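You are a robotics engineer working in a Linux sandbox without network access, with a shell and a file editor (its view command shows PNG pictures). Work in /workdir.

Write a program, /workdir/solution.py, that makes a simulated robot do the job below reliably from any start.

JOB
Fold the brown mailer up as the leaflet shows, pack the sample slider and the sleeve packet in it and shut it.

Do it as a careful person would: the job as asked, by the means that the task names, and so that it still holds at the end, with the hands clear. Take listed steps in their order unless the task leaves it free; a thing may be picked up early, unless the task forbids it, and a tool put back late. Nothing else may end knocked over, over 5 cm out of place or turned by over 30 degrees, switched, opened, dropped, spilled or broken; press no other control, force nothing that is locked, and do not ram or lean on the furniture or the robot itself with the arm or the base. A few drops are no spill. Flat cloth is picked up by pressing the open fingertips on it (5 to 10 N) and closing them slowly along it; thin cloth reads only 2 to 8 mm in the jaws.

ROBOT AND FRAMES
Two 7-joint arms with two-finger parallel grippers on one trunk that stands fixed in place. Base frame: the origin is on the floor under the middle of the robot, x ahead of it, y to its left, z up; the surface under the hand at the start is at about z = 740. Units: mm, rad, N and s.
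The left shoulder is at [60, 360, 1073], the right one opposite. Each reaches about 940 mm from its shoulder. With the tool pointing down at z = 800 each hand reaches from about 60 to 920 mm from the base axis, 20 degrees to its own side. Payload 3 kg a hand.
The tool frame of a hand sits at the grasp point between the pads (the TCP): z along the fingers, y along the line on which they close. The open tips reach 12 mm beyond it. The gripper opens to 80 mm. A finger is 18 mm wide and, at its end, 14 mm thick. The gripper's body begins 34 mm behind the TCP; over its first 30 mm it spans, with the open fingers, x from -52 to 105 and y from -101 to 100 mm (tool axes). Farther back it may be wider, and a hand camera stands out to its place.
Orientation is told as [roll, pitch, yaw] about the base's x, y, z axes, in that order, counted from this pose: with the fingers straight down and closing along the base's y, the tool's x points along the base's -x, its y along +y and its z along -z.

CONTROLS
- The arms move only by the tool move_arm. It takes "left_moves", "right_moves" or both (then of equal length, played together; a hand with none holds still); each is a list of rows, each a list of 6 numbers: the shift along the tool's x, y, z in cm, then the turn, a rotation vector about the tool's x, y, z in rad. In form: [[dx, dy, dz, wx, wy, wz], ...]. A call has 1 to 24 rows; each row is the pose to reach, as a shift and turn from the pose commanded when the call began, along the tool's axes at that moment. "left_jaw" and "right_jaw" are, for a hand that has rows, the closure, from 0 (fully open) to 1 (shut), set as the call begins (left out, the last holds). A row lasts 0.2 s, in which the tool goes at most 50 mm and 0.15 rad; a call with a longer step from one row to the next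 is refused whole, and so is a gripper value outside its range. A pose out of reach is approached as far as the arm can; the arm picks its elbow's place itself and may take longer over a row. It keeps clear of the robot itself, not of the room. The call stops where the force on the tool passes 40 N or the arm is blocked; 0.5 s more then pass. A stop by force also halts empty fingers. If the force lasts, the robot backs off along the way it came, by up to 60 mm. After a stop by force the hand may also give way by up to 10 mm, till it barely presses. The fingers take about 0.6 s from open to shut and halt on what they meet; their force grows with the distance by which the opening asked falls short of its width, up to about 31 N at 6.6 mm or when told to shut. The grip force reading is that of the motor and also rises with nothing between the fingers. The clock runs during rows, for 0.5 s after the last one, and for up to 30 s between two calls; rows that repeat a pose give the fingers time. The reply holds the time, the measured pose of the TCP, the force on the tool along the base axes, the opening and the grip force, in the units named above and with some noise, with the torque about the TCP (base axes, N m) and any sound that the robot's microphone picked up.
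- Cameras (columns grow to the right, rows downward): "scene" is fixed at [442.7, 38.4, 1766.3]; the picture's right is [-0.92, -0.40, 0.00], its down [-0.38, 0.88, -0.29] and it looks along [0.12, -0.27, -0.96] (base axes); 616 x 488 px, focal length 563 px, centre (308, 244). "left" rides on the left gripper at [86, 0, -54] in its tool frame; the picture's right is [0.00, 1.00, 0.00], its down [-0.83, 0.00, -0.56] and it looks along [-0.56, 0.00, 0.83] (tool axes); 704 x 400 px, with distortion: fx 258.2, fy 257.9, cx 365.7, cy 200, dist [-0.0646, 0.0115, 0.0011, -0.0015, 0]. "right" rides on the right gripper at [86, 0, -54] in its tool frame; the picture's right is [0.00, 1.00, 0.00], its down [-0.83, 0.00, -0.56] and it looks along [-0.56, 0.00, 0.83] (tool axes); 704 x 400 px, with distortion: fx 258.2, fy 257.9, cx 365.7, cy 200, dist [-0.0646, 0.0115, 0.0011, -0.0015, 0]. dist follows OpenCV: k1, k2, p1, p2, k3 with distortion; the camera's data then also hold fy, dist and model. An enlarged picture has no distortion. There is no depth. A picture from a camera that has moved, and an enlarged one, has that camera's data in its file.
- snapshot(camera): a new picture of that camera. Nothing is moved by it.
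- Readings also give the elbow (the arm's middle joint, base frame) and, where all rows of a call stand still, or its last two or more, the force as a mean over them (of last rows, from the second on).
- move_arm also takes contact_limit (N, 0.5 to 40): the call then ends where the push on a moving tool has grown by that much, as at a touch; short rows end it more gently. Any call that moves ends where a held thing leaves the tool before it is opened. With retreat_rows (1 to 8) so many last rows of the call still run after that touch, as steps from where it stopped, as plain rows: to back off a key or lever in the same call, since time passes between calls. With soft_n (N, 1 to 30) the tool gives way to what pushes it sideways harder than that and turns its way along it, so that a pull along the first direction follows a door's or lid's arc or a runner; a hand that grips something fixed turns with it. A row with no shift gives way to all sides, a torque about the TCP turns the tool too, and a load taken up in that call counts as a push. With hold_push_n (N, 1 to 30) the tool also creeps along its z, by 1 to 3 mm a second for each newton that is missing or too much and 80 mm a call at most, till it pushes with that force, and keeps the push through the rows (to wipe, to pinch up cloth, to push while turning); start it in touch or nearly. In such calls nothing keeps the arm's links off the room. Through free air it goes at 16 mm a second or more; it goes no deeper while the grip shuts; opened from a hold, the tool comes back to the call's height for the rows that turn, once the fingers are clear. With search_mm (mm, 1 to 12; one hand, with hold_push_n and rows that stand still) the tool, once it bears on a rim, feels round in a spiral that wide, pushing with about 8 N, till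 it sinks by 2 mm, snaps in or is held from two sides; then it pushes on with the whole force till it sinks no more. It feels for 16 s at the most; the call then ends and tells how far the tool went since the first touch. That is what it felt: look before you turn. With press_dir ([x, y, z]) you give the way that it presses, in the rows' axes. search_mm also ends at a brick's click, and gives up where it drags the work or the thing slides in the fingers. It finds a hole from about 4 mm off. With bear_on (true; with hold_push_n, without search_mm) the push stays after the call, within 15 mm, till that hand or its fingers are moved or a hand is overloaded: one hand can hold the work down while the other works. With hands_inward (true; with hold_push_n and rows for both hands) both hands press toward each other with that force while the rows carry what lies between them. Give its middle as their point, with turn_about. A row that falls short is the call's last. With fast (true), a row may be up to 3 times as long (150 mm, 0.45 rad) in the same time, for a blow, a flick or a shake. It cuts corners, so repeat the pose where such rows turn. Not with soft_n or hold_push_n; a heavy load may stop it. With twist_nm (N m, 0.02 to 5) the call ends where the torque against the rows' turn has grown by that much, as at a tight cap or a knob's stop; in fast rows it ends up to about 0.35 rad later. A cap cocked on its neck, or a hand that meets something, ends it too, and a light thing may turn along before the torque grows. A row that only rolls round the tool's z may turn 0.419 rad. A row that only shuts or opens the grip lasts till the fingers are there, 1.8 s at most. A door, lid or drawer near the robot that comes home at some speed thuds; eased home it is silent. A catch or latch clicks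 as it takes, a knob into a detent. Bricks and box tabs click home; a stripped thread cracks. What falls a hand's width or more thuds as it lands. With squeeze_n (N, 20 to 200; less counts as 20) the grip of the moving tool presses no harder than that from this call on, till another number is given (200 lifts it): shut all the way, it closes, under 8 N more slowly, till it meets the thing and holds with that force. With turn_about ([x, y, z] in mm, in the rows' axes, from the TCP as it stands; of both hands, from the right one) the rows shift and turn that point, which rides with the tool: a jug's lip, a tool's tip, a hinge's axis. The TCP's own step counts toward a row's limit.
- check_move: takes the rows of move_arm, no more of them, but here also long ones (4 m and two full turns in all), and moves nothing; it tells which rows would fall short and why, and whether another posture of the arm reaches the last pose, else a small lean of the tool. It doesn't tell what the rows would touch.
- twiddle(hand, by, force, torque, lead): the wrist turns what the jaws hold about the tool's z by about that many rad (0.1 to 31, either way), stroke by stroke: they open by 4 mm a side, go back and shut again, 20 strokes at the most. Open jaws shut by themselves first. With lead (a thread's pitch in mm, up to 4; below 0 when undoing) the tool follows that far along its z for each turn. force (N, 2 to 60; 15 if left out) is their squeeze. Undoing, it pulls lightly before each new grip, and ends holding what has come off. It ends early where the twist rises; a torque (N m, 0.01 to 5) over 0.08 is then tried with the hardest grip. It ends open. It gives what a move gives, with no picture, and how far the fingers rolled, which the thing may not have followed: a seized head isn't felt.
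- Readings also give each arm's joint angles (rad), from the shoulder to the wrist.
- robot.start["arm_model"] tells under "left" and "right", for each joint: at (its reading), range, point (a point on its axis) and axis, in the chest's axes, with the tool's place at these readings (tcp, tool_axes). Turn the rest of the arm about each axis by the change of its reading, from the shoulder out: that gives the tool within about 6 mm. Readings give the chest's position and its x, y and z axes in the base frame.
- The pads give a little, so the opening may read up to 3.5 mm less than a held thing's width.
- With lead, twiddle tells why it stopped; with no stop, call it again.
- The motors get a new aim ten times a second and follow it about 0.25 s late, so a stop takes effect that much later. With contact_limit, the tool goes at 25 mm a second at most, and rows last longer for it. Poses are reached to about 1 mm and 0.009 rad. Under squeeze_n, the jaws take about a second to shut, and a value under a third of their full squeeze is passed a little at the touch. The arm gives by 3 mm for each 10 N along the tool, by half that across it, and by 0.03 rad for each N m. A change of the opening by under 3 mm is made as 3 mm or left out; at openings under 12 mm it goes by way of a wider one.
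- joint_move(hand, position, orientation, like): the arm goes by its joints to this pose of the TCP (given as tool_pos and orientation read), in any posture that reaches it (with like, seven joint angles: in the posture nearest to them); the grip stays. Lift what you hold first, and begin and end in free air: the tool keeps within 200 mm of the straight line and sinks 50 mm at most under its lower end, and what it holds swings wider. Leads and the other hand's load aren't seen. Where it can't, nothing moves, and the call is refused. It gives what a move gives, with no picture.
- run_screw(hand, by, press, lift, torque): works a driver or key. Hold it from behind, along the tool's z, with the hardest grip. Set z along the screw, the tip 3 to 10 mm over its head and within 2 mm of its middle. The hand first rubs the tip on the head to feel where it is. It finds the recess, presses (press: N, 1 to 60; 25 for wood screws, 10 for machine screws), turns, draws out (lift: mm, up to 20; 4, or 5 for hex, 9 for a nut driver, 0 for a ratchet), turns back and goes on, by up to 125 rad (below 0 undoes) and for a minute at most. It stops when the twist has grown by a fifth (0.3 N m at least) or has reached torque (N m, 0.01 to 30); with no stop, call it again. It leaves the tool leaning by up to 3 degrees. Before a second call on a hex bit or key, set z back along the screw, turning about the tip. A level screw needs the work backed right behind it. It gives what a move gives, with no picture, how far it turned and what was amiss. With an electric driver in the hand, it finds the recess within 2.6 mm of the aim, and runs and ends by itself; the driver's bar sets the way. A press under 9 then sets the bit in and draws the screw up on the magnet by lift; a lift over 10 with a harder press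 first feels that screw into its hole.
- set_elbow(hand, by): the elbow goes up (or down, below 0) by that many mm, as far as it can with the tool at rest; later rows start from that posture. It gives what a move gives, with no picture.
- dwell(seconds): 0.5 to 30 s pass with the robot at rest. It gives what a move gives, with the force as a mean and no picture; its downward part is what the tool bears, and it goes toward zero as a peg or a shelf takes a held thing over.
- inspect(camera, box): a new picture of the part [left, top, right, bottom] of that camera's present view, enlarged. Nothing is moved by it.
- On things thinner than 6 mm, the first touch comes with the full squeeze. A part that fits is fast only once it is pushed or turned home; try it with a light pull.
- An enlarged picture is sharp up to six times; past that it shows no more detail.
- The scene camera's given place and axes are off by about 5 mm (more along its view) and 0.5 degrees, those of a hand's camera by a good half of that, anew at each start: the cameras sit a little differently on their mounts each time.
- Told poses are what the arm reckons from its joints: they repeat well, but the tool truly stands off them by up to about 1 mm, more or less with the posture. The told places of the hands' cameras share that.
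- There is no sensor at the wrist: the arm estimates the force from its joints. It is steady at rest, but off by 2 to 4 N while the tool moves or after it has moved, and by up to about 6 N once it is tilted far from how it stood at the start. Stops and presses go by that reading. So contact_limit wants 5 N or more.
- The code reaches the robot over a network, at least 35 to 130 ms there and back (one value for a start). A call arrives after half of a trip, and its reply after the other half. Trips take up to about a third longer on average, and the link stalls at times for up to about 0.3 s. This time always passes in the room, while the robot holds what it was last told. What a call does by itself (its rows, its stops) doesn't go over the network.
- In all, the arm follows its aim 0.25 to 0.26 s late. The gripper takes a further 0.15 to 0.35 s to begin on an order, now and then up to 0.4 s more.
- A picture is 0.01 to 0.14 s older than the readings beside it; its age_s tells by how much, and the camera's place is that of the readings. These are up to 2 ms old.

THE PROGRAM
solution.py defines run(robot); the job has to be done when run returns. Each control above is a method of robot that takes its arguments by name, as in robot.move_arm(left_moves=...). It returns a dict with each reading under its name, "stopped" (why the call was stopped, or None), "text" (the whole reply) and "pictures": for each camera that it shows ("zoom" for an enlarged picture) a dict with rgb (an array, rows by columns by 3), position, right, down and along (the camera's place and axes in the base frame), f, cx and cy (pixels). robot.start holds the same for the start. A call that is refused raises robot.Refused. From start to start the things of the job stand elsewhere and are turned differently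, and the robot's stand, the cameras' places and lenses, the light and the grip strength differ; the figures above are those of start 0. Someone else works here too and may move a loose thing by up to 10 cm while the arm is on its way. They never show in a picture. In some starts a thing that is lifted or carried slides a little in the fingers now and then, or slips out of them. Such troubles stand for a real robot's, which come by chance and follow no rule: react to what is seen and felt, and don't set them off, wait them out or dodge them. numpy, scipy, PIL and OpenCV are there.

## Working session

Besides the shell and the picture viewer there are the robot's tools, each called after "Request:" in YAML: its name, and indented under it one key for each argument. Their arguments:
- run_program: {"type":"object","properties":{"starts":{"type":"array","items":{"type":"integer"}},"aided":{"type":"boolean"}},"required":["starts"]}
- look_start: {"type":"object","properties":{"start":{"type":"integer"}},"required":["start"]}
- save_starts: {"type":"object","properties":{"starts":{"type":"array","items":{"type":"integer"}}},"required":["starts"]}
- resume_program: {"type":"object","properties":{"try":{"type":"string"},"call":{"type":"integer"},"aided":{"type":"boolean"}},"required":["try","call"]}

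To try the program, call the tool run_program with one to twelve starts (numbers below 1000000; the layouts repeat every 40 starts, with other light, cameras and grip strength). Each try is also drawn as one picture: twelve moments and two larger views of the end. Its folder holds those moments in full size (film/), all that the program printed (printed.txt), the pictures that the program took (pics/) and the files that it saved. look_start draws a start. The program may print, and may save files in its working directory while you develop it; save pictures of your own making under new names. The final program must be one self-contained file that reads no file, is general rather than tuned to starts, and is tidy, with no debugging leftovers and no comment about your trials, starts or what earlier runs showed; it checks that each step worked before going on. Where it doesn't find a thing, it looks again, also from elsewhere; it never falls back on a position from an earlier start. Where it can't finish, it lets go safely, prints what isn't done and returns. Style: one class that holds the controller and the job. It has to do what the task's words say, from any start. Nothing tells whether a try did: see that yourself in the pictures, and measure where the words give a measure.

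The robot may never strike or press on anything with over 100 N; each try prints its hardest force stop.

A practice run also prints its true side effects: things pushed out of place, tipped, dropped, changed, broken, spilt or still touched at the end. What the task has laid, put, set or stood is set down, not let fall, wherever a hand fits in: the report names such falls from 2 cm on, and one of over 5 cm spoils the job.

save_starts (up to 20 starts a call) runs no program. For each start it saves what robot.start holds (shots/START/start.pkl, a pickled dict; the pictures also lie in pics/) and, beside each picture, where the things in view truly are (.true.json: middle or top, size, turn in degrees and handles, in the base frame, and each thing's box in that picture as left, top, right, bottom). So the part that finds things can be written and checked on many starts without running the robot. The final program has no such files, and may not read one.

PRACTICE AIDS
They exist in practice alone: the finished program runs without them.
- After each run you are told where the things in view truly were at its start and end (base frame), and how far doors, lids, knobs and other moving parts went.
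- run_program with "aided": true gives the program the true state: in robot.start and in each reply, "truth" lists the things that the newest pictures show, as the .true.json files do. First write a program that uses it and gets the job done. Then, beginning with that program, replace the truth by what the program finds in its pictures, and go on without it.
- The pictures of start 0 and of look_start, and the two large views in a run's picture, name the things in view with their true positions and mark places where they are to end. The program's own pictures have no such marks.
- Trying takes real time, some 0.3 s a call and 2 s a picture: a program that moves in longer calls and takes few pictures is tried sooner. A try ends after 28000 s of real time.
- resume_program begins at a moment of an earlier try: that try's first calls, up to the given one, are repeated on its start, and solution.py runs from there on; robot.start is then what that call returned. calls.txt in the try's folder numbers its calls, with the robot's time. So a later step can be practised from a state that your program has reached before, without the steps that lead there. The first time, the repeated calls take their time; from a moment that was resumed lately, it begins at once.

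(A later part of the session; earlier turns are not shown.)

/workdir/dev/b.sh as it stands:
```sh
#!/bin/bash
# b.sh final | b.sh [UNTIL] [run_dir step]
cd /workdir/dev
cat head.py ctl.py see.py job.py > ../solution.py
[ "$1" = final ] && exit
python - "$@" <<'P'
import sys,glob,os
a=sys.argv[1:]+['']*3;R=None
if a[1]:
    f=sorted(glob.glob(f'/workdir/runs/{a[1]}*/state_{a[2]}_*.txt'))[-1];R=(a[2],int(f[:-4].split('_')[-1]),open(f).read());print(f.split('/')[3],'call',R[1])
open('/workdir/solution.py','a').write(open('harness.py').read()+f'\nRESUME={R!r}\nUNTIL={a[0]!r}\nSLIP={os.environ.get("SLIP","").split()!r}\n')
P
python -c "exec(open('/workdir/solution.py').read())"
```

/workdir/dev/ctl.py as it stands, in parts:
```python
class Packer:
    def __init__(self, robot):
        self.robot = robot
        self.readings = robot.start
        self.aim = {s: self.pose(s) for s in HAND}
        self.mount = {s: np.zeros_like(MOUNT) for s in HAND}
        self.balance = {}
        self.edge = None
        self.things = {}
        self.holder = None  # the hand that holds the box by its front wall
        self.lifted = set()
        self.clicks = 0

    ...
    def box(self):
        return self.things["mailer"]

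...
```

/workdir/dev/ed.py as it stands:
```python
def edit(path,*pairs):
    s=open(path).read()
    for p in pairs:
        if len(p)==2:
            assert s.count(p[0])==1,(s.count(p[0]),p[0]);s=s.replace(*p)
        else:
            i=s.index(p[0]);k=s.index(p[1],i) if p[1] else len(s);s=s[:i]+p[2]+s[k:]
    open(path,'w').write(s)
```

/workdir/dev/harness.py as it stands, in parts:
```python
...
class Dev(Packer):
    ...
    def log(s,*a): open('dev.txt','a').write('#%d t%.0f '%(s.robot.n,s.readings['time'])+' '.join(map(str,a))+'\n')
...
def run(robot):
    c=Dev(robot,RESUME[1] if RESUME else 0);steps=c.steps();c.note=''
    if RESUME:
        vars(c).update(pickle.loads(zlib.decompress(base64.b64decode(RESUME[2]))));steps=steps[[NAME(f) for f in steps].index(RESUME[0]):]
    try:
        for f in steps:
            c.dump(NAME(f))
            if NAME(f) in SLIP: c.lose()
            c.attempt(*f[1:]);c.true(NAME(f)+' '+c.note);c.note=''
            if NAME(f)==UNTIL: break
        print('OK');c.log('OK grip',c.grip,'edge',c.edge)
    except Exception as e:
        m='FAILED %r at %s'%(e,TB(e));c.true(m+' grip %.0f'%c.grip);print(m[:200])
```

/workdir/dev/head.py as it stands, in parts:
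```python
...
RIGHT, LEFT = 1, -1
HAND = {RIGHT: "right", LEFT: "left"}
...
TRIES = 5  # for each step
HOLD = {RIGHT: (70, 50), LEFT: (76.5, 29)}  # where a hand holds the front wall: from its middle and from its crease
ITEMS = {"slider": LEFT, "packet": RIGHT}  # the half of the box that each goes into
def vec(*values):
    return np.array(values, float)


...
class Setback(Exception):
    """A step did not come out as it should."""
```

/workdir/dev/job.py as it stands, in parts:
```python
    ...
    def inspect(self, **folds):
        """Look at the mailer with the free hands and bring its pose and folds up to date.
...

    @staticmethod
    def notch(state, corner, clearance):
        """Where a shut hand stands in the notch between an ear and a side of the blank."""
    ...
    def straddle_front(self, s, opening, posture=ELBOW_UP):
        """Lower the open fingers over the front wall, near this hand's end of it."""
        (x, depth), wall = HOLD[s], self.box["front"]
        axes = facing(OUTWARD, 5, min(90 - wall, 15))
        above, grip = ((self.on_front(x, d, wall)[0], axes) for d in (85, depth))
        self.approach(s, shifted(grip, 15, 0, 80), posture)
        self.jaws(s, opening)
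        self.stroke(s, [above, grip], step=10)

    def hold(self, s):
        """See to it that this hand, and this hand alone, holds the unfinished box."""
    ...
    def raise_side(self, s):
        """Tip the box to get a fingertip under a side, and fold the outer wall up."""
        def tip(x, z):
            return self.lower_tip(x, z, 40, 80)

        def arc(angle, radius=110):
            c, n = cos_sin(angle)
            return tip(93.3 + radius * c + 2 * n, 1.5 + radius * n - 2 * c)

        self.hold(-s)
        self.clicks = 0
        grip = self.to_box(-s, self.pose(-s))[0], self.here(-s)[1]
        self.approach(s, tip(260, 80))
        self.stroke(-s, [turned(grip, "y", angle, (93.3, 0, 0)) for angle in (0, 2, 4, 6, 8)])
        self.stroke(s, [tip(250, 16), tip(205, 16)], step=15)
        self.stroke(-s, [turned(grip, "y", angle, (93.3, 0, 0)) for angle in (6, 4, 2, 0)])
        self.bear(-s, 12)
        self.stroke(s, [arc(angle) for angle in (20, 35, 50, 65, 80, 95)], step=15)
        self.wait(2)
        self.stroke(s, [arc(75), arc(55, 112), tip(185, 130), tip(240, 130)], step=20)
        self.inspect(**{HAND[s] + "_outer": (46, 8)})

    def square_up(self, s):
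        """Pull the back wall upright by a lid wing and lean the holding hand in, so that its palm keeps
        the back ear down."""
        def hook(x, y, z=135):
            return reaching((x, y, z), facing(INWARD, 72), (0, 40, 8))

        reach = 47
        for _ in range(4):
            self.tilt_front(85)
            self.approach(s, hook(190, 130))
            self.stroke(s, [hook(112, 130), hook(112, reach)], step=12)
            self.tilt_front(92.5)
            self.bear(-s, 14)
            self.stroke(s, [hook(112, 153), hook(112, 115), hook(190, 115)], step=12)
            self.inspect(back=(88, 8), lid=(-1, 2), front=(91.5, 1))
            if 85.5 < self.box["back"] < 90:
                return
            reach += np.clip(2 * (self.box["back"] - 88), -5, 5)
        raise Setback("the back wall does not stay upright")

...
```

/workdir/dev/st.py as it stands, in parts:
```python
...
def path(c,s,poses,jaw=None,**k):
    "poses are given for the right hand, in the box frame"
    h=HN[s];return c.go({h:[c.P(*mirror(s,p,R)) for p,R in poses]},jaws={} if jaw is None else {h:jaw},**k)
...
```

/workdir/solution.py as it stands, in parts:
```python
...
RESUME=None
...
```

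```bash
cd /workdir && cat dev/t6.py; cat > dev/t13.py <<'P'
import json,glob,numpy as np,re,sys
from scipy.spatial.transform import Rotation as R
rows=[]
for d in sorted(sum([glob.glob(f'/workdir/runs/{p}*') for p in sys.argv[1:]],[])):
    try: L=[json.loads(l) for l in open(d+'/log.txt')]
    except: continue
    T={};S=[]
    for r in L:
        T.update(r['truth']);S.append((r,dict(T)))
    H=[(r,t) for r,t in S if r['left_finger_gap']<4 and r['left_finger_gap']>1.5 and r['left_tool_pos'][2]<778 and t.get('right inner',0)<45]
    if len(H)<20: continue
    r,t=H[5];m=t['mailer'];p=R.from_euler('z',m[3],degrees=True).inv().apply(np.array(r['left_tool_pos'])-[m[0],m[1],740])
    tip=max(t['mailer'][2] for r,t in H[:45])
    backs=[]
    for (r0,t0),(r1,t1) in zip(H,H[1:]):
        if t0['back']>90.5 and t1['back']<90.5 and t1.get('right outer',0)<60: backs.append((round(t1['back'],1),round(t1['left back ear']),round(r1['left_tool_pos'][2]-740,1)))
    rows.append((round(-p[0],1),d.split('/')[-1],'z%.1f'%p[2],'Lfe',round(H[5][1]['left front ear']),round(min(t['left front ear'] for r,t in H)),'tip',tip-741,backs[:3]))
for r in sorted(rows): print(*r)
P
python dev/t13.py 073 075 076 081
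```

```text
import json,glob,re,numpy as np,sys
for d in sorted(sum([glob.glob('runs/%s*'%p) for p in sys.argv[1:]],[])):
    T=open(d+'/dev.txt').read().split('\n');L={}
    M=None
    for l in open(d+'/log.txt'):
        r=json.loads(l);M=r['truth'].get('mailer',M);r['M']=M;L[r['n']]=r
    out=[]
    for key,h in(('raise_front','right'),('raise_back','right'),('fold_earsL','right'),('hand_overL','left'),('raise_sideR','left'),('square_upR','left'),('roll_sideR','left'),('hand_overR','right'),('raise_sideL','right')):
        l=[l for l in T if re.match(r'#\d+ t\d+ '+key+' ',l)]
        if not l: continue
        n=int(re.match(r'#(\d+)',l[0])[1]);e=re.search(r'true-est\((\S+) (\S+) \S+ (\S+)\)',l[0])
        r=L[max(k for k in L if k<=n)];p=np.array(r[h+'_tool_pos']);M=r['M'];a=np.radians(M[3])
        x=(p[0]-M[0])*np.cos(a)+(p[1]-M[1])*np.sin(a)
        out.append('%5.1f(%4s)'%(x,e[1]))
    sq=[l for l in T if ' square_upR' in l]
    n0=[int(re.match(r'#(\d+)',l)[1]) for l in T if ' raise_sideR' in l or ' square_upR' in l]
    print(d[5:].ljust(11),*out,np.diff(n0),re.findall(r'back~\S+',sq[0]) if sq else '')
72.3 073_start22 z31.2 Lfe 91 90 tip 13.0 [(84.6, 85, 30.9), (83.2, 83, 30.8), (79.8, 82, 30.7)]
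73.2 073_start0 z30.7 Lfe 91 91 tip 13.0 [(87.7, 90, 30.8)]
73.2 075_start22 z30.9 Lfe 90 90 tip 14.0 []
73.3 073_start19 z31.1 Lfe 90 90 tip 14.0 []
73.3 075_start34 z31.3 Lfe 90 90 tip 14.0 []
73.4 073_start39 z31.1 Lfe 90 90 tip 14.0 []
73.5 073_start26 z30.9 Lfe 90 90 tip 14.0 []
74.0 075_start3 z31.3 Lfe 90 90 tip 14.0 []
74.1 073_start10 z30.9 Lfe 89 89 tip 14.0 [(87.6, 92, 31.4)]
74.4 073_start17 z30.8 Lfe 90 90 tip 14.0 []
74.7 076_start34 z31.2 Lfe 90 90 tip 14.0 []
74.8 073_start27 z30.9 Lfe 88 88 tip 14.0 []
74.8 075_start37 z31.0 Lfe 88 88 tip 14.0 []
74.8 076_start14 z31.2 Lfe 90 89 tip 14.0 []
75.0 073_start12 z31.0 Lfe 89 89 tip 13.0 []
75.0 075_start19 z31.1 Lfe 91 90 tip 14.0 []
75.1 081_start46 z31.5 Lfe 90 90 tip 14.0 []
75.1 081_start47 z31.1 Lfe 87 87 tip 13.0 []
75.2 075_start30 z31.1 Lfe 86 86 tip 14.0 [(87.7, 92, 31.1)]
75.2 076_start37 z30.8 Lfe 90 90 tip 14.0 []
75.3 073_start23 z31.0 Lfe 90 89 tip 13.0 []
75.4 073_start15 z31.2 Lfe 90 90 tip 14.0 []
75.4 076_start23 z31.2 Lfe 90 90 tip 14.0 []
75.4 076_start35 z30.5 Lfe 84 84 tip 13.0 []
75.4 076_start8 z30.9 Lfe 87 87 tip 14.0 []
75.4 081_start41 z30.9 Lfe 89 89 tip 14.0 []
75.6 073_start21 z31.1 Lfe 84 84 tip 13.0 []
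75.6 081_start51 z31.2 Lfe 85 85 tip 14.0 []
75.7 081_start45 z31.2 Lfe 86 86 tip 14.0 []
75.8 075_start33 z30.6 Lfe 87 87 tip 13.0 []
75.8 081_start40 z31.0 Lfe 84 84 tip 14.0 [(87.5, 92, 31.1)]
76.1 081_start43 z30.9 Lfe 88 88 tip 14.0 []
76.2 076_start12 z31.0 Lfe 84 84 tip 14.0 []
76.3 081_start44 z30.8 Lfe 88 88 tip 14.0 []
76.4 076_start17 z30.9 Lfe 85 85 tip 14.0 []
76.6 076_start26 z30.7 Lfe 84 84 tip 13.0 []
76.6 081_start50 z30.8 Lfe 85 84 tip 14.0 []
76.7 075_start28 z30.6 Lfe 85 85 tip 13.0 [(86.5, 91, 30.4)]
77.0 076_start31 z30.7 Lfe 82 82 tip 14.0 []
77.0 081_start49 z31.1 Lfe 84 84 tip 13.0 []
77.1 081_start42 z30.9 Lfe 82 82 tip 13.0 []
77.5 081_start53 z31.0 Lfe 78 67 tip 5.0 [(83.7, 90, 32.9), (83.2, 90, 32.9), (83.7, 91, 32.7)]
78.1 075_start31 z30.8 Lfe 76 76 tip 14.0 []
```

```bash
cd /workdir/dev && python - <<'P'
import sys; sys.path.insert(0,'/workdir/dev')
from ed import edit
edit('head.py',('LEFT: (76.5, 29)}','LEFT: (75.6, 29)}'))
edit('ctl.py',('''        self.lifted = set()
''','''        self.holds = {s: vec(*HOLD[s]) for s in HAND}
        self.lifted = set()
'''))
edit('job.py',
('(x, depth), wall = HOLD[s], self.box["front"]','(x, depth), wall = self.holds[s], self.box["front"]'),
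('''    @staticmethod
    def lower_tip''','''    def shift_hold(self, outward):
        """Pass the box to the right hand, so that the left will take it afresh a little further in or out."""
        if self.holder == LEFT:
            self.holds[LEFT][0] += outward
            self.hold(RIGHT)

    @staticmethod
    def lower_tip'''),
('''        self.inspect(**{HAND[s] + "_outer": (46, 8)})
''','''        self.inspect(**{HAND[s] + "_outer": (46, 8)})
        if self.box[HAND[s] + " outer"] < 30:
            self.shift_hold(-1)
            raise Setback(f"the {HAND[s]} wall did not come up")
'''),
('''        reach = 47
        for _ in range(4):''','''        reach = 47
        for _ in range(3):'''),
('''        raise Setback("the back wall does not stay upright")''','''        self.shift_hold(1.5)
        raise Setback("the back wall does not stay upright")'''))
edit('harness.py',("pickle.loads(zlib.decompress(base64.b64decode(RESUME[2])))","pickle.loads(zlib.decompress(base64.b64decode(RESUME[2])))"))
P
./b.sh roll_sideR 081_start53 raise_sideR
```

```text
081_start53 call 154
```

```bash
cd /workdir; ls; ls dev; cat dev/b.sh; tail -30 solution.py
```

```text
dev
pics
runs
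shots
solution.py
start0
arm.py
b.sh
bak1
bak2
clr.py
ctl.py
d.sh
e1.py
e10.py
e11.py
e12.py
e13.py
e14.py
e15.py
e16.py
e17.py
e18.py
e19.py
e2.py
e3.py
e4.py
e5.py
e6.py
e7.py
e8.py
e9.py
ed.py
harness.py
head.py
job.py
last.sh
lg.py
lib.py
links.py
mk.sh
rect.py
rep.py
rl.py
rl2.py
rl3.py
rl4.py
rows.py
see.py
st.py
stt.py
sum.sh
t.sh
t1.py
t10.py
t11.py
t12.py
t13.py
t2.py
t3.py
t4.py
t5.py
t6.py
t7.py
t8.py
t9.py
tchk.py
tplan.py
tres.py
tsee.py
x.sh
x1.py
#!/bin/bash
# b.sh final | b.sh [UNTIL] [run_dir step]
cd /workdir/dev
cat head.py ctl.py see.py job.py > ../solution.py
[ "$1" = final ] && exit
python - "$@" <<'P'
import sys,glob,os
a=sys.argv[1:]+['']*3;R=None
if a[1]:
    f=sorted(glob.glob(f'/workdir/runs/{a[1]}*/state_{a[2]}_*.txt'))[-1];R=(a[2],int(f[:-4].split('_')[-1]),open(f).read());print(f.split('/')[3],'call',R[1])
open('/workdir/solution.py','a').write(open('harness.py').read()+f'\nRESUME={R!r}\nUNTIL={a[0]!r}\nSLIP={os.environ.get("SLIP","").split()!r}\n')
P
python -c "exec(open('/workdir/solution.py').read())"
    def lose(s):
        h,s.holder=s.holder,None;a=s.aim[h];s.jaws(h,40,hold=3);s.play({h:[shifted(a,0,0,70)]},step=10);s.jaws(h,0,hold=4);s.holder=h;s.true('LOST')
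    def dump(s,name):
        open('state_%s_%d.txt'%(name,s.robot.n),'w').write(base64.b64encode(zlib.compress(pickle.dumps({k:v for k,v in vars(s).items() if k not in('robot','readings','saved','T')}))).decode())
import json,sys
TB=lambda e:' > '.join('%s:%d'%(t.name,t.lineno) for t in traceback.extract_tb(e.__traceback__) if t.name not in('g','run','f','attempt'))
def _wrap(name):
    f=getattr(Dev,name)
    def g(s,*a,**k):
        r=f(s,*a,**k);s.true(name+' '+' '.join(str(x) for x in a if isinstance(x,(int,str))));return r
    g.__name__=name;setattr(Dev,name,g)
for _n in 'herd pick_up'.split(): _wrap(_n)
NAME=lambda st:st[1].__name__+({1:'R',-1:'L'}.get(st[2],st[2]) if len(st)>2 else '')
def run(robot):
    c=Dev(robot,RESUME[1] if RESUME else 0);steps=c.steps();c.note=''
    if RESUME:
        vars(c).update(pickle.loads(zlib.decompress(base64.b64decode(RESUME[2]))));steps=steps[[NAME(f) for f in steps].index(RESUME[0]):]
    try:
        for f in steps:
            c.dump(NAME(f))
            if NAME(f) in SLIP: c.lose()
            c.attempt(*f[1:]);c.true(NAME(f)+' '+c.note);c.note=''
            if NAME(f)==UNTIL: break
        print('OK');c.log('OK grip',c.grip,'edge',c.edge)
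    except Exception as e:
        m='FAILED %r at %s'%(e,TB(e));c.true(m+' grip %.0f'%c.grip);print(m[:200])

RESUME=('raise_sideR', 154, 'eJyFVX1QFGUYv/OO4/QOyGAcEmwI/kBHIoxoosn2Jgrszk6P5DBlpPvYY1fu9q69Xa4jCmz4iGkriZcIdByaZHIM/zHAyGxPEBgGEBPDnOnDj0EIBSRrNAeHdvd9QQ613pm7uX1+v+f3fOzzPlemrIsJlUnnXbCWUxbQpAdk6V4KSCZO6cVxCohIiIN2U4wA5WgHhDPIKa0WW6HwbGqBz2FO3MHEicY43EILgLk2VTxcuARI7gh5vQyqR9BkAREMmdMbhNPIhUNokVwujMtyCgvpElMyyLlVFOvy+JPzbW4aT3axToa00LTFDzhtPo3b3JSXoVkbA2oBFyIxARdK2SGlFhhkFSBDbgVVIFsUMygqABHBhdgZvwcXXZY5ngPVH0BUwclfAEajUT8nHOnLIGOAtTojunRzjPb0AKs7mjOX92iRI5D5ZNLGRFWNDggwEU6sFKMQkQsxDIpKQMRUZ2w622i8WGQ9z7fOKrfJfZN8//WENY0lJ7ETjT3kaw3XeNfMGJ5+62ds6GzieO6X57DWzgvx18gRXoZO0yN/JD39zyQvxqkEUkoPCFchBYs20Z0K81SRjv6eXG8/kq2baAqfaLpT9b9JNp87HNeQt4ffrjrR0/X7NFYzfGh3eV07dnxmTf+pi9PY6XcMlIndi4335DTrb7bxnFfz3urn23nFns5vR7a0Y+Ef63q6T06jJFkuxOVmhSGSXt79cdUwW92OwrSp0RKtrvjSvuO9X3yOpRsamz0DN7BBk+4yvesH7NKVsDzT6DCWEv3Gsvitfbz7w02XO1KP8ncbXhxMHOuSoj2kIfMh+rzh7kz9n9iqVvMZ3yuKQPXIZN8F7V98/W+Rtimqm39c9WrbxmMtPFHZMRj/2BCv+ayUPZbNYTcjiZKUhA5MDMFyoVaL00LZ8IcVJLY/WpijZ+7NERH7oCnSJiT5MJmsDDto9GP/kb4oqBfoIlX8tLUyKBUlbi/AAaHlVF6bkBQtDDARk6GWRmUrqwOVggKnYgiSKvBK91nlspBOnJZ+y98GhFmkr6tXKzZ8VIzocj8y4/H1u3uHbvPQrPBbfAhIVbN4zXpzAAJoRUCo9cbmqNXGHCQFlwVEzvvCNhU7TQhROEk7Akyaq9/cNU5gyIVhF1ysiu6rWfzfCLlvbUDSoNgz3ox0ly4QyIlZ+YtzXe88ZwXk+ISmIDwvfedYzcujKJAG4m6WwecF+uqiDhwuOoMIyyGBcXsQPF7avhePbQ72JylqwX/nr3NPHYrrR61cuhohJyqokCV7FVJi0zLWErG5iLJcoiwqQ6NR6+f6ZlCUFRK8uIq3+iuyqf1HUJpqCb9XhD7iu5FZoivIe3EN+38s35Ly1TDEWWHihFcIJ4nYBRnN+bWnop59H6ZHWKHx+raUmZY8LzI6oDGk686BW19n6+a1PEKdOLNYK638pzfn+v3BWrczdxycZYoDQVobAmC4KiIHGllBjHA7xcSky8SpnKSDwe3gE+Ee2JykrdAr/ANwSsrN4ICTCdPrJSw0jkq88ukT27P2jcEGscn/Ag+YBMQ=')
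UNTIL='roll_sideR'
SLIP=[]
```

Request:
resume_program:
  try: "081_start53"
  call: 154
  aided: true

```text
start 53: the program ran to its end; ended at 493 s after 104 calls; force stops 0; side effects: sample box front is still touched; picture: runs/082_start53/film.png
truly, at the start (base frame, mm): brown mailer middle [470.0, -22.0, 741.0], turned -70.0 degrees; sample slider middle [583.0, 310.0, 749.0], turned -105.0 degrees; brown mailer inside top [473.0, -21.0, 743.0], turned -70.0 degrees; sleeve packet middle [414.0, -359.0, 749.0], turned 96.0 degrees; brown mailer right inner wall middle [535.0, -205.0, 741.0], turned to 0.0 degrees (shut 90.0, open 0.0); brown mailer right front ear middle [428.0, -158.0, 741.0], turned to -0.0 degrees (shut 90.0, open 0.0); brown mailer right wall top middle [523.0, -173.0, 741.0], turned to 0.0 degrees (shut 90.0, open 0.0); brown mailer left lid wing middle [594.0, 134.0, 741.0], turned to 0.0 degrees (shut 90.0, open 0.0); brown mailer right outer wall middle [512.0, -140.0, 741.0], turned to -0.0 degrees (shut 90.0, open 0.0); brown mailer left back ear middle [511.0, 113.0, 741.0], turned to 0.0 degrees (shut 90.0, open 0.0); brown mailer left wall top middle [416.0, 128.0, 741.0], turned to 0.0 degrees (shut 90.0, open 0.0); brown mailer left outer wall middle [428.0, 96.0, 741.0], turned to -0.0 degrees (shut 90.0, open 0.0); brown mailer left inner wall middle [405.0, 161.0, 741.0], turned to 0.0 degrees (shut 90.0, open 0.0); brown mailer lid middle [629.0, 35.0, 741.0], turned to -0.0 degrees (shut 90.0, open 0.0); brown mailer right back ear middle [587.0, -101.0, 741.0], turned to 0.0 degrees (shut 90.0, open 0.0); brown mailer back wall middle [550.0, 6.0, 741.0], turned to -0.0 degrees (shut 90.0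, open 0.0)
truly, at the end (base frame, mm): brown mailer middle [427.0, -3.0, 742.0], turned -88.0 degrees; sample slider middle [583.0, 310.0, 749.0], turned -105.0 degrees; brown mailer inside top [431.0, -2.0, 743.0], turned -88.0 degrees; sleeve packet middle [413.0, -424.0, 749.0], turned 96.0 degrees; brown mailer left front ear middle [393.0, 93.0, 772.0], turned to 72.9 degrees (shut 90.0, open 0.0); brown mailer front wall middle [373.0, -4.0, 773.0], turned to 89.5 degrees (shut 90.0, open 0.0); brown mailer left outer wall middle [423.0, 122.0, 742.0], turned to 0.7 degrees (shut 90.0, open 0.0); brown mailer left back ear middle [455.0, 90.0, 773.0], turned to 85.5 degrees (shut 90.0, open 0.0); brown mailer left wall top middle [422.0, 157.0, 743.0], turned to 0.1 degrees (shut 90.0, open 0.0); brown mailer back wall middle [482.0, -1.0, 774.0], turned to 88.1 degrees (shut 90.0, open 0.0); brown mailer left inner wall middle [421.0, 192.0, 743.0], turned to 0.0 degrees (shut 90.0, open 0.0); brown mailer left lid wing middle [482.0, 104.0, 858.0], turned to 0.2 degrees (shut 90.0, open 0.0); brown mailer lid middle [485.0, -1.0, 858.0], turned to -1.2 degrees (shut 90.0, open 0.0); brown mailer right front ear middle [399.0, -93.0, 772.0], turned to 89.5 degrees (shut 90.0, open 0.0); brown mailer right outer wall middle [430.0, -96.0, 774.0], turned to 89.5 degrees (shut 90.0, open 0.0); brown mailer right wall top middle [429.0, -93.0, 805.0], turned to 89.0 degrees (shut 90.0, open 0.0)
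truly, parts that move: brown mailer right inner wall turns from 90 (shut) to 0 (open) degrees: 0 at the start, -0.4 to 109.8 on the way, 90.4 at the end; brown mailer right front ear turns from 90 (shut) to 0 (open) degrees: -0 at the start, -0 to 156.3 on the way, 89.5 at the end; brown mailer right wall top turns from 90 (shut) to 0 (open) degrees: 0 at the start, -0.7 to 98.6 on the way, 89 at the end; brown mailer left lid wing turns from 90 (shut) to 0 (open) degrees: 0 at the start, 0 to 0.2 on the way, 0.2 at the end; brown mailer right outer wall turns from 90 (shut) to 0 (open) degrees: -0 at the start, -2.6 to 90.4 on the way, 89.5 at the end; brown mailer left back ear turns from 90 (shut) to 0 (open) degrees: 0 at the start, -0.7 to 159.3 on the way, 85.5 at the end; brown mailer left wall top turns from 90 (shut) to 0 (open) degrees: 0 at the start, 0 to 0.1 on the way, 0.1 at the end; brown mailer left outer wall turns from 90 (shut) to 0 (open) degrees: -0 at the start, -0 to 8 on the way, 0.7 at the end
Trying again: the right wall did not come up.
OK
```

```bash
cd /workdir; cat runs/082_start53/dev.txt | cut -c1-250 | tail -30; dev/b.sh; cat dev/sum.sh
```

```text
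#183 t364 RETRY Setback('the right wall did not come up') at raise_side:1014 true-est(-0.5 0.3 z2 -0.4) Lfe=73 front=90
#217 t420 raise_sideR Router~46(46) Lfe~91(73) sh0.76 true-est(1.1 0.8 z2 -0.1) front=84 back=72 Router=46
#244 t472   ! heard: click, click
#258 t493 roll_sideR Lfe~91(73) Lbe~94(86) sh0.70 true-est(1.9 0.1 z2 0.0) front=90 Lbe=86 back=88 Rbe=90 Router=90 Rinner=90 Rtop=89
#258 t493 OK grip 37.5 edge 341.0
#!/bin/bash
cd /workdir/runs; for d in ${1}*; do echo "${d#*_}: $(grep -h "RETRY\|FAILED\|OK grip\|glance False\|stopped\|short\|sticks.* 0\.[2-9]" $d/dev.txt | grep -v "left the tool\|changed by as much" | cut -c1-${2:-170} | tr '\n' '|') clicks@$(grep -h click $d/dev.txt | cut -d' ' -f1 | tr '\n' ' ') $(grep -h "^#[0-9]* t[0-9]* shut" $d/dev.txt | sed 's/.*) //')"; done
```

```bash
cd /workdir/dev; cat head.py ctl.py
```

```text
"""Fold the brown mailer, pack the slider and the sleeve packet in it and shut it.

Lengths are in mm and angles in degrees. The box frame has its origin on the table under the middle
of the mailer's floor, y toward the lid and z up. Folding motions are written in that frame for the
right hand; the left hand plays their mirror image.
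"""
import re

import cv2
import numpy as np
from scipy import ndimage
from scipy.spatial.transform import Rotation

RIGHT, LEFT = 1, -1
HAND = {RIGHT: "right", LEFT: "left"}
TABLE = 740.0
CARD = 3.0
TIP = np.array([8.9, 13.0, 12.3])  # half width, thickness and reach of a fingertip
CAMERA = np.array([86.0, 0.0, -54.0])
INWARD, FORWARD, OUTWARD = 0, 90, 180  # yaws of a hand in the box frame, named for where its camera stands
SHOULDER = np.array([60.0, 360.0])
REACH = 785.0  # over the table from a shoulder, with the fingers down
STIFFNESS = 2.8  # N for each mm that the arm gives

# Postures to ask of joint_move
ELBOW_UP = [0.35, -0.1, 0.1, 2.5, 0.2, 0.8, -0.7]
WRIST_ROLLED = [0.5, 0.6, 0.0, 2.5, -1.5, 0.9, 0.7]
ELBOW_OUT = [-1.2, 0.6, 1.3, 2.5, 0.8, 1.0, 0.7]

LOOSE = dict(x=20, y=20, yaw=10)  # spread of a pose that the pictures alone decide
MOUNT = np.array([3, 3, 5, 0.3, 0.3, 0.3, 0.2, 0.2])  # spread of a camera's shift and turn, and of its arm's tilt
WIDE = (14, 10, 6, 4, 3)  # how far from the expected silhouette edges are sought, round by round, in pixels
TRIES = 5  # for each step
HOLD = {RIGHT: (70, 50), LEFT: (75.6, 29)}  # where a hand holds the front wall: from its middle and from its crease
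ITEMS = {"slider": LEFT, "packet": RIGHT}  # the half of the box that each goes into


def vec(*values):
    return np.array(values, float)


def cos_sin(angle):
    return np.cos(np.radians(angle)), np.sin(np.radians(angle))


def wrap(angle, period=360):
    return (angle + period / 2) % period - period / 2


def distance(a, b):
    return np.hypot(a["x"] - b["x"], a["y"] - b["y"])


def rot(axis, angle):
    return Rotation.from_euler(axis, angle, degrees=True).as_matrix()


def facing(yaw, lean=0, pitch=0):
    """Fingers down and turned by yaw; then the wrist leans toward +x by lean and toward -y by pitch."""
    return rot("x", pitch) @ rot("y", lean) @ rot("z", yaw) @ np.diag([-1.0, 1.0, -1.0])


def reaching(point, axes, offset):
    """The pose that brings a place on the hand (offset, in tool axes) to a point."""
    return vec(*point) - axes @ vec(*offset), axes


def shifted(pose, *shift):
    return pose[0] + vec(*shift), pose[1]


def turned(pose, axis, angle, pivot):
    turn = rot(axis, angle)
    return vec(*pivot) + turn @ (pose[0] - vec(*pivot)), turn @ pose[1]


def mirrored(s, pose):
    flip = np.diag([s, 1.0, 1.0])
    return flip @ pose[0], flip @ pose[1] @ np.diag([1.0, s, 1.0])


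def rectangle(x0, x1, y0, y1):
    return [(x0, y0), (x1, y0), (x1, y1), (x0, y1)]


def mailer_panels():
    """name: (parent, point on the crease, direction of the crease, outline in the flat blank)"""
    def both(half):
        return half + [(-x, y) for x, y in reversed(half)]

    ear = [(90, 57.2), (139.7, 57.2), (139.7, 99), (115, 113.4), (90, 115)]
    wing = [(82, 119), (92, 121.5), (101, 125.5), (110, 132), (120, 141.5), (136, 164), (136, 195.3), (82, 215.3)]
    inner = [(163.1, 51), (224, 48.4), (224, 39), (226.4, 38), (226.4, 19), (224, 18)]
    panels = {
        "floor": (None, None, None, rectangle(-93.3, 93.3, -54, 54)),
        "front": ("floor", (0, -54), (-1, 0), both([(90, -54), (90, -117), (10.5, -117), (8, -110), (3, -106.8)])),
        "back": ("floor", (0, 54), (1, 0), rectangle(-90, 90, 54, 117)),
        "lid": ("back", (0, 117), (1, 0), rectangle(-82.3, 82.3, 117, 221.5)),
        "tuck": ("lid", (0, 221.5), (1, 0),
                 both([(77.2, 221.5), (77.2, 258), (75, 266), (70, 272.5), (63, 277), (56, 278.6)])),
    }
    for s, side in HAND.items():
        for name, parent, crease, outline in (
                ("front ear", "front", 90, [(x, -y) for x, y in ear]),
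                ("back ear", "back", 90, ear),
                ("wing", "lid", 82, wing),
                ("outer", "floor", 93.3, rectangle(93.3, 156.3, -55.5, 55.5)),
                ("top", side + " outer", 156.3, rectangle(156.3, 163.1, -51, 51)),
                ("inner", side + " top", 163.1, inner + [(x, -y) for x, y in reversed(inner)])):
            panels[f"{side} {name}"] = (parent, (s * crease, 0), (0, -s), [(s * x, y) for x, y in outline])
    return panels


def slab(length, width):
    return {"body": (None, None, None, rectangle(-length / 2, length / 2, -width / 2, width / 2))}


def rim(outline):
    """Points every 3 mm round an outline, the directions along it and out of it there, and the closed ring."""
    corners = np.c_[outline, np.zeros(len(outline))]
    sides = np.roll(corners, -1, 0) - corners
    lengths = np.linalg.norm(sides, axis=1)
    counts = np.maximum(lengths / 3, 1).astype(int)
    points = np.vstack([c + np.outer((np.arange(n) + 0.5) / n, d) for c, d, n in zip(corners, sides, counts)])
    along = np.repeat(sides / lengths[:, None], counts, 0)
    outward = np.cross(along, [0, 0, np.sign(np.cross(corners, sides).sum())])
    return points, along, outward, np.insert(points, np.cumsum(counts) - counts, corners, 0)


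# What is matched in the pictures: panels, their thickness and the height of their middle.
LOOKS = {
    "mailer": (mailer_panels(), CARD, CARD / 2),
    "slider": (slab(90, 44), 18.0, 9.0),
    "packet": (slab(70, 44), 0.0, 19.0),
}


class Setback(Exception):
    """A step did not come out as it should."""


class Packer:
    def __init__(self, robot):
        self.robot = robot
        self.readings = robot.start
        self.aim = {s: self.pose(s) for s in HAND}
        self.mount = {s: np.zeros_like(MOUNT) for s in HAND}
        self.balance = {}
        self.edge = None
        self.things = {}
        self.holder = None  # the hand that holds the box by its front wall
        self.holds = {s: vec(*HOLD[s]) for s in HAND}
        self.lifted = set()
        self.clicks = 0

    # Moving

    def keep(self, reply):
        if "left_tool_pos" in reply:
            self.readings = reply
        self.clicks += sum(line.count("click") for line in reply["text"].splitlines() if line.startswith("heard"))
        return reply

    def pose(self, s):
        turn = Rotation.from_euler("xyz", self.readings[HAND[s] + "_orientation"]).as_matrix()
        return vec(*self.readings[HAND[s] + "_tool_pos"]), turn @ facing(0)

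    def gap(self, s):
        return self.readings[HAND[s] + "_finger_gap"]

    def wait(self, seconds):
        self.keep(self.robot.dwell(seconds=seconds))

    def rows(self, paths, step, turn):
        """Cut the paths of one or both hands into rows of at most step and turn."""
        rows = {s: [self.aim[s]] for s in paths}
        for goals in zip(*paths.values()):
            legs = {s: (rows[s][-1], goal[0] - rows[s][-1][0],
                        Rotation.from_matrix(rows[s][-1][1].T @ goal[1]).as_rotvec()) for s, goal in zip(paths, goals)}
            count = int(max(max(np.linalg.norm(shift) / step, np.degrees(np.linalg.norm(spin)) / turn)
                            for _, shift, spin in legs.values()) - 1e-6) + 1
            for s, ((place, axes), shift, spin) in legs.items():
                rows[s] += [(place + shift * t, axes @ Rotation.from_rotvec(spin * t).as_matrix())
                            for t in np.arange(1, count + 1) / count]
        return {s: rows[s][1:] for s in paths}

    def send(self, rows, **options):
        for s in rows:
            place, axes = self.aim[s]
            options[HAND[s] + "_moves"] = [
                [*((p - place) @ axes / 10).tolist(), *Rotation.from_matrix(axes.T @ r).as_rotvec().tolist()]
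                for p, r in rows[s]]
        return self.keep(self.robot.move_arm(**options))

    def play(self, paths, opening=None, step=40, turn=7.4, hold=0, may_stop=False, **options):
        """Move hands through lists of base-frame poses. Returns whether they came to the end. A stroke goes on
        if it was only stopped by card that slid out of the fingers or jolted the hand that holds the box."""
        rows = {s: path + path[-1:] * hold for s, path in self.rows(paths, step, turn).items()}
        jaws = {} if opening is None else {HAND[s] + "_jaw": 1 - opening / 80 for s in rows}
        chances = 3
        while any(rows.values()):
            reply = self.send({s: rows[s][:24] for s in rows}, **jaws, **options)
            stop = reply["stopped"] or ""
            if self.holder and self.gap(self.holder) < 1:
                self.aim, self.holder = {s: self.pose(s) for s in HAND}, None
                raise Setback("the front wall slipped out of the fingers")
            if not stop and "short by" not in reply["text"]:
                self.aim.update({s: rows[s][:24][-1] for s in rows})
                rows, jaws = {s: rows[s][24:] for s in rows}, {}
                continue
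            meant = dict(self.aim)
            self.aim.update({s: self.pose(s) for s in (HAND if stop else rows)})
            if may_stop:
                return False
            row = re.search(r"row (\d+)", stop)
            if not (row and chances and ("left the tool" in stop or self.holder in paths)):
                raise Setback(stop or "a pose is out of reach")
            chances -= 1
            rest = {s: rows[s][max(int(row[1]) - 1, 0):] for s in rows}
            count = max(map(len, rest.values()))
            rows = self.rows({s: rest.get(s, [meant[s]] * count) for s in HAND}, step, turn)
        return True

    def swing_arm(self, s, pose, posture=ELBOW_UP):
        """Go to a pose in a given posture; by way of an upright hand if there is no direct way."""
        try:
            self.turn_joints(s, pose, posture)
        except self.robot.Refused:
            self.turn_joints(s, (pose[0] + [0, 0, 60], facing(0)), ELBOW_UP)
            self.turn_joints(s, pose, posture)

    def turn_joints(self, s, pose, posture):
        orientation = Rotation.from_matrix(pose[1] @ facing(0)).as_euler("xyz")
        reply = self.keep(self.robot.joint_move(hand=HAND[s], position=pose[0].tolist(),
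                                                orientation=orientation.tolist(), like=posture))
        self.aim[s] = self.pose(s) if reply["stopped"] else pose
        if reply["stopped"]:
            raise Setback(reply["stopped"])

    def jaws(self, s, opening, hold=0):
        self.play({s: [self.aim[s]]}, opening, hold=hold)

    @property
    def box(self):
        return self.things["mailer"]

    def frame(self):
        return vec(self.box["x"], self.box["y"], TABLE), rot("z", self.box["yaw"])

    def to_base(self, s, pose):
        (origin, axes), (place, turn) = self.frame(), mirrored(s, pose)
        return origin + axes @ place, axes @ turn

    def to_box(self, s, pose):
        origin, axes = self.frame()
        return mirrored(s, ((pose[0] - origin) @ axes, axes.T @ pose[1]))

    def here(self, s):
        return self.to_box(s, self.aim[s])

    def stroke(self, s, poses, opening=None, **how):
        """Move one hand through box-frame poses."""
        return self.play({s: [self.to_base(s, pose) for pose in poses]}, opening, **how)

    def withdraw(self, s):
        """Go up and out to the hand's own side, where the arm is free to change its posture."""
        place, axes = self.aim[s]
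        station = vec(max(self.box["x"], 430), self.box["y"] - 290 * s, TABLE + 220)
        if np.linalg.norm(place - station) > 1:
            self.play({s: [(vec(*place[:2], max(place[2], TABLE + 110)), axes), (station, axes)]}, may_stop=True)
        return station

    def approach(self, s, pose, posture=ELBOW_UP):
        """Come to a box-frame pose from above, in a fresh posture."""
        self.swing_arm(s, (self.withdraw(s), self.to_base(s, pose)[1]), posture)
        self.stroke(s, [shifted(pose, 0, 0, max(110 - pose[0][2], 0)), pose])

    def press(self, s, point, axes, force, opening):
        """Bear down on flat card with the lower fingertip."""
        pose = vec(*point, CARD + np.abs(axes[2]) @ (TIP + [0, opening / 2, 0])), axes
        self.stroke(s, [shifted(pose, 0, 0, 12)])
        self.stroke(s, [shifted(pose, 0, 0, 3)], step=5)
        self.stroke(s, [shifted(pose, 0, 0, -force / STIFFNESS)], step=1.2)

    def load(self, s):
        """The force with which a hand bears down, judged by how far the arm gives."""
        return (self.pose(s)[0] - self.aim[s][0])[2] * STIFFNESS

    def bear(self, s, force=10):
        """Raise or lower a hand that holds the box until it presses it on the table with this force."""
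        for _ in range(5):
            missing = force - self.load(s)
            if abs(missing) < 2.5:
                return
            self.play({s: [shifted(self.aim[s], 0, 0, -min(missing / STIFFNESS, 4))]}, step=1.3)

    def holds_card(self, s):
        return 1.5 < self.gap(s) < 5

    def pinch(self, s, what):
        self.jaws(s, 0, hold=5)
        if not self.holds_card(s):
            raise Setback(f"the fingers missed the {what}")

    def back_off(self, s):
        """Loosen the fingers and draw them back along themselves, then up."""
        place, axes = self.aim[s]
        self.play({s: [(place, axes)]}, min(self.gap(s) + 14, 80), hold=4, may_stop=True, squeeze_n=200)
        if place[2] < TABLE + 200:
            drawn = place - 80 * axes[:, 2]
            self.play({s: [(drawn, axes), (vec(*drawn[:2], TABLE + 220), axes)]}, step=15, may_stop=True)
```

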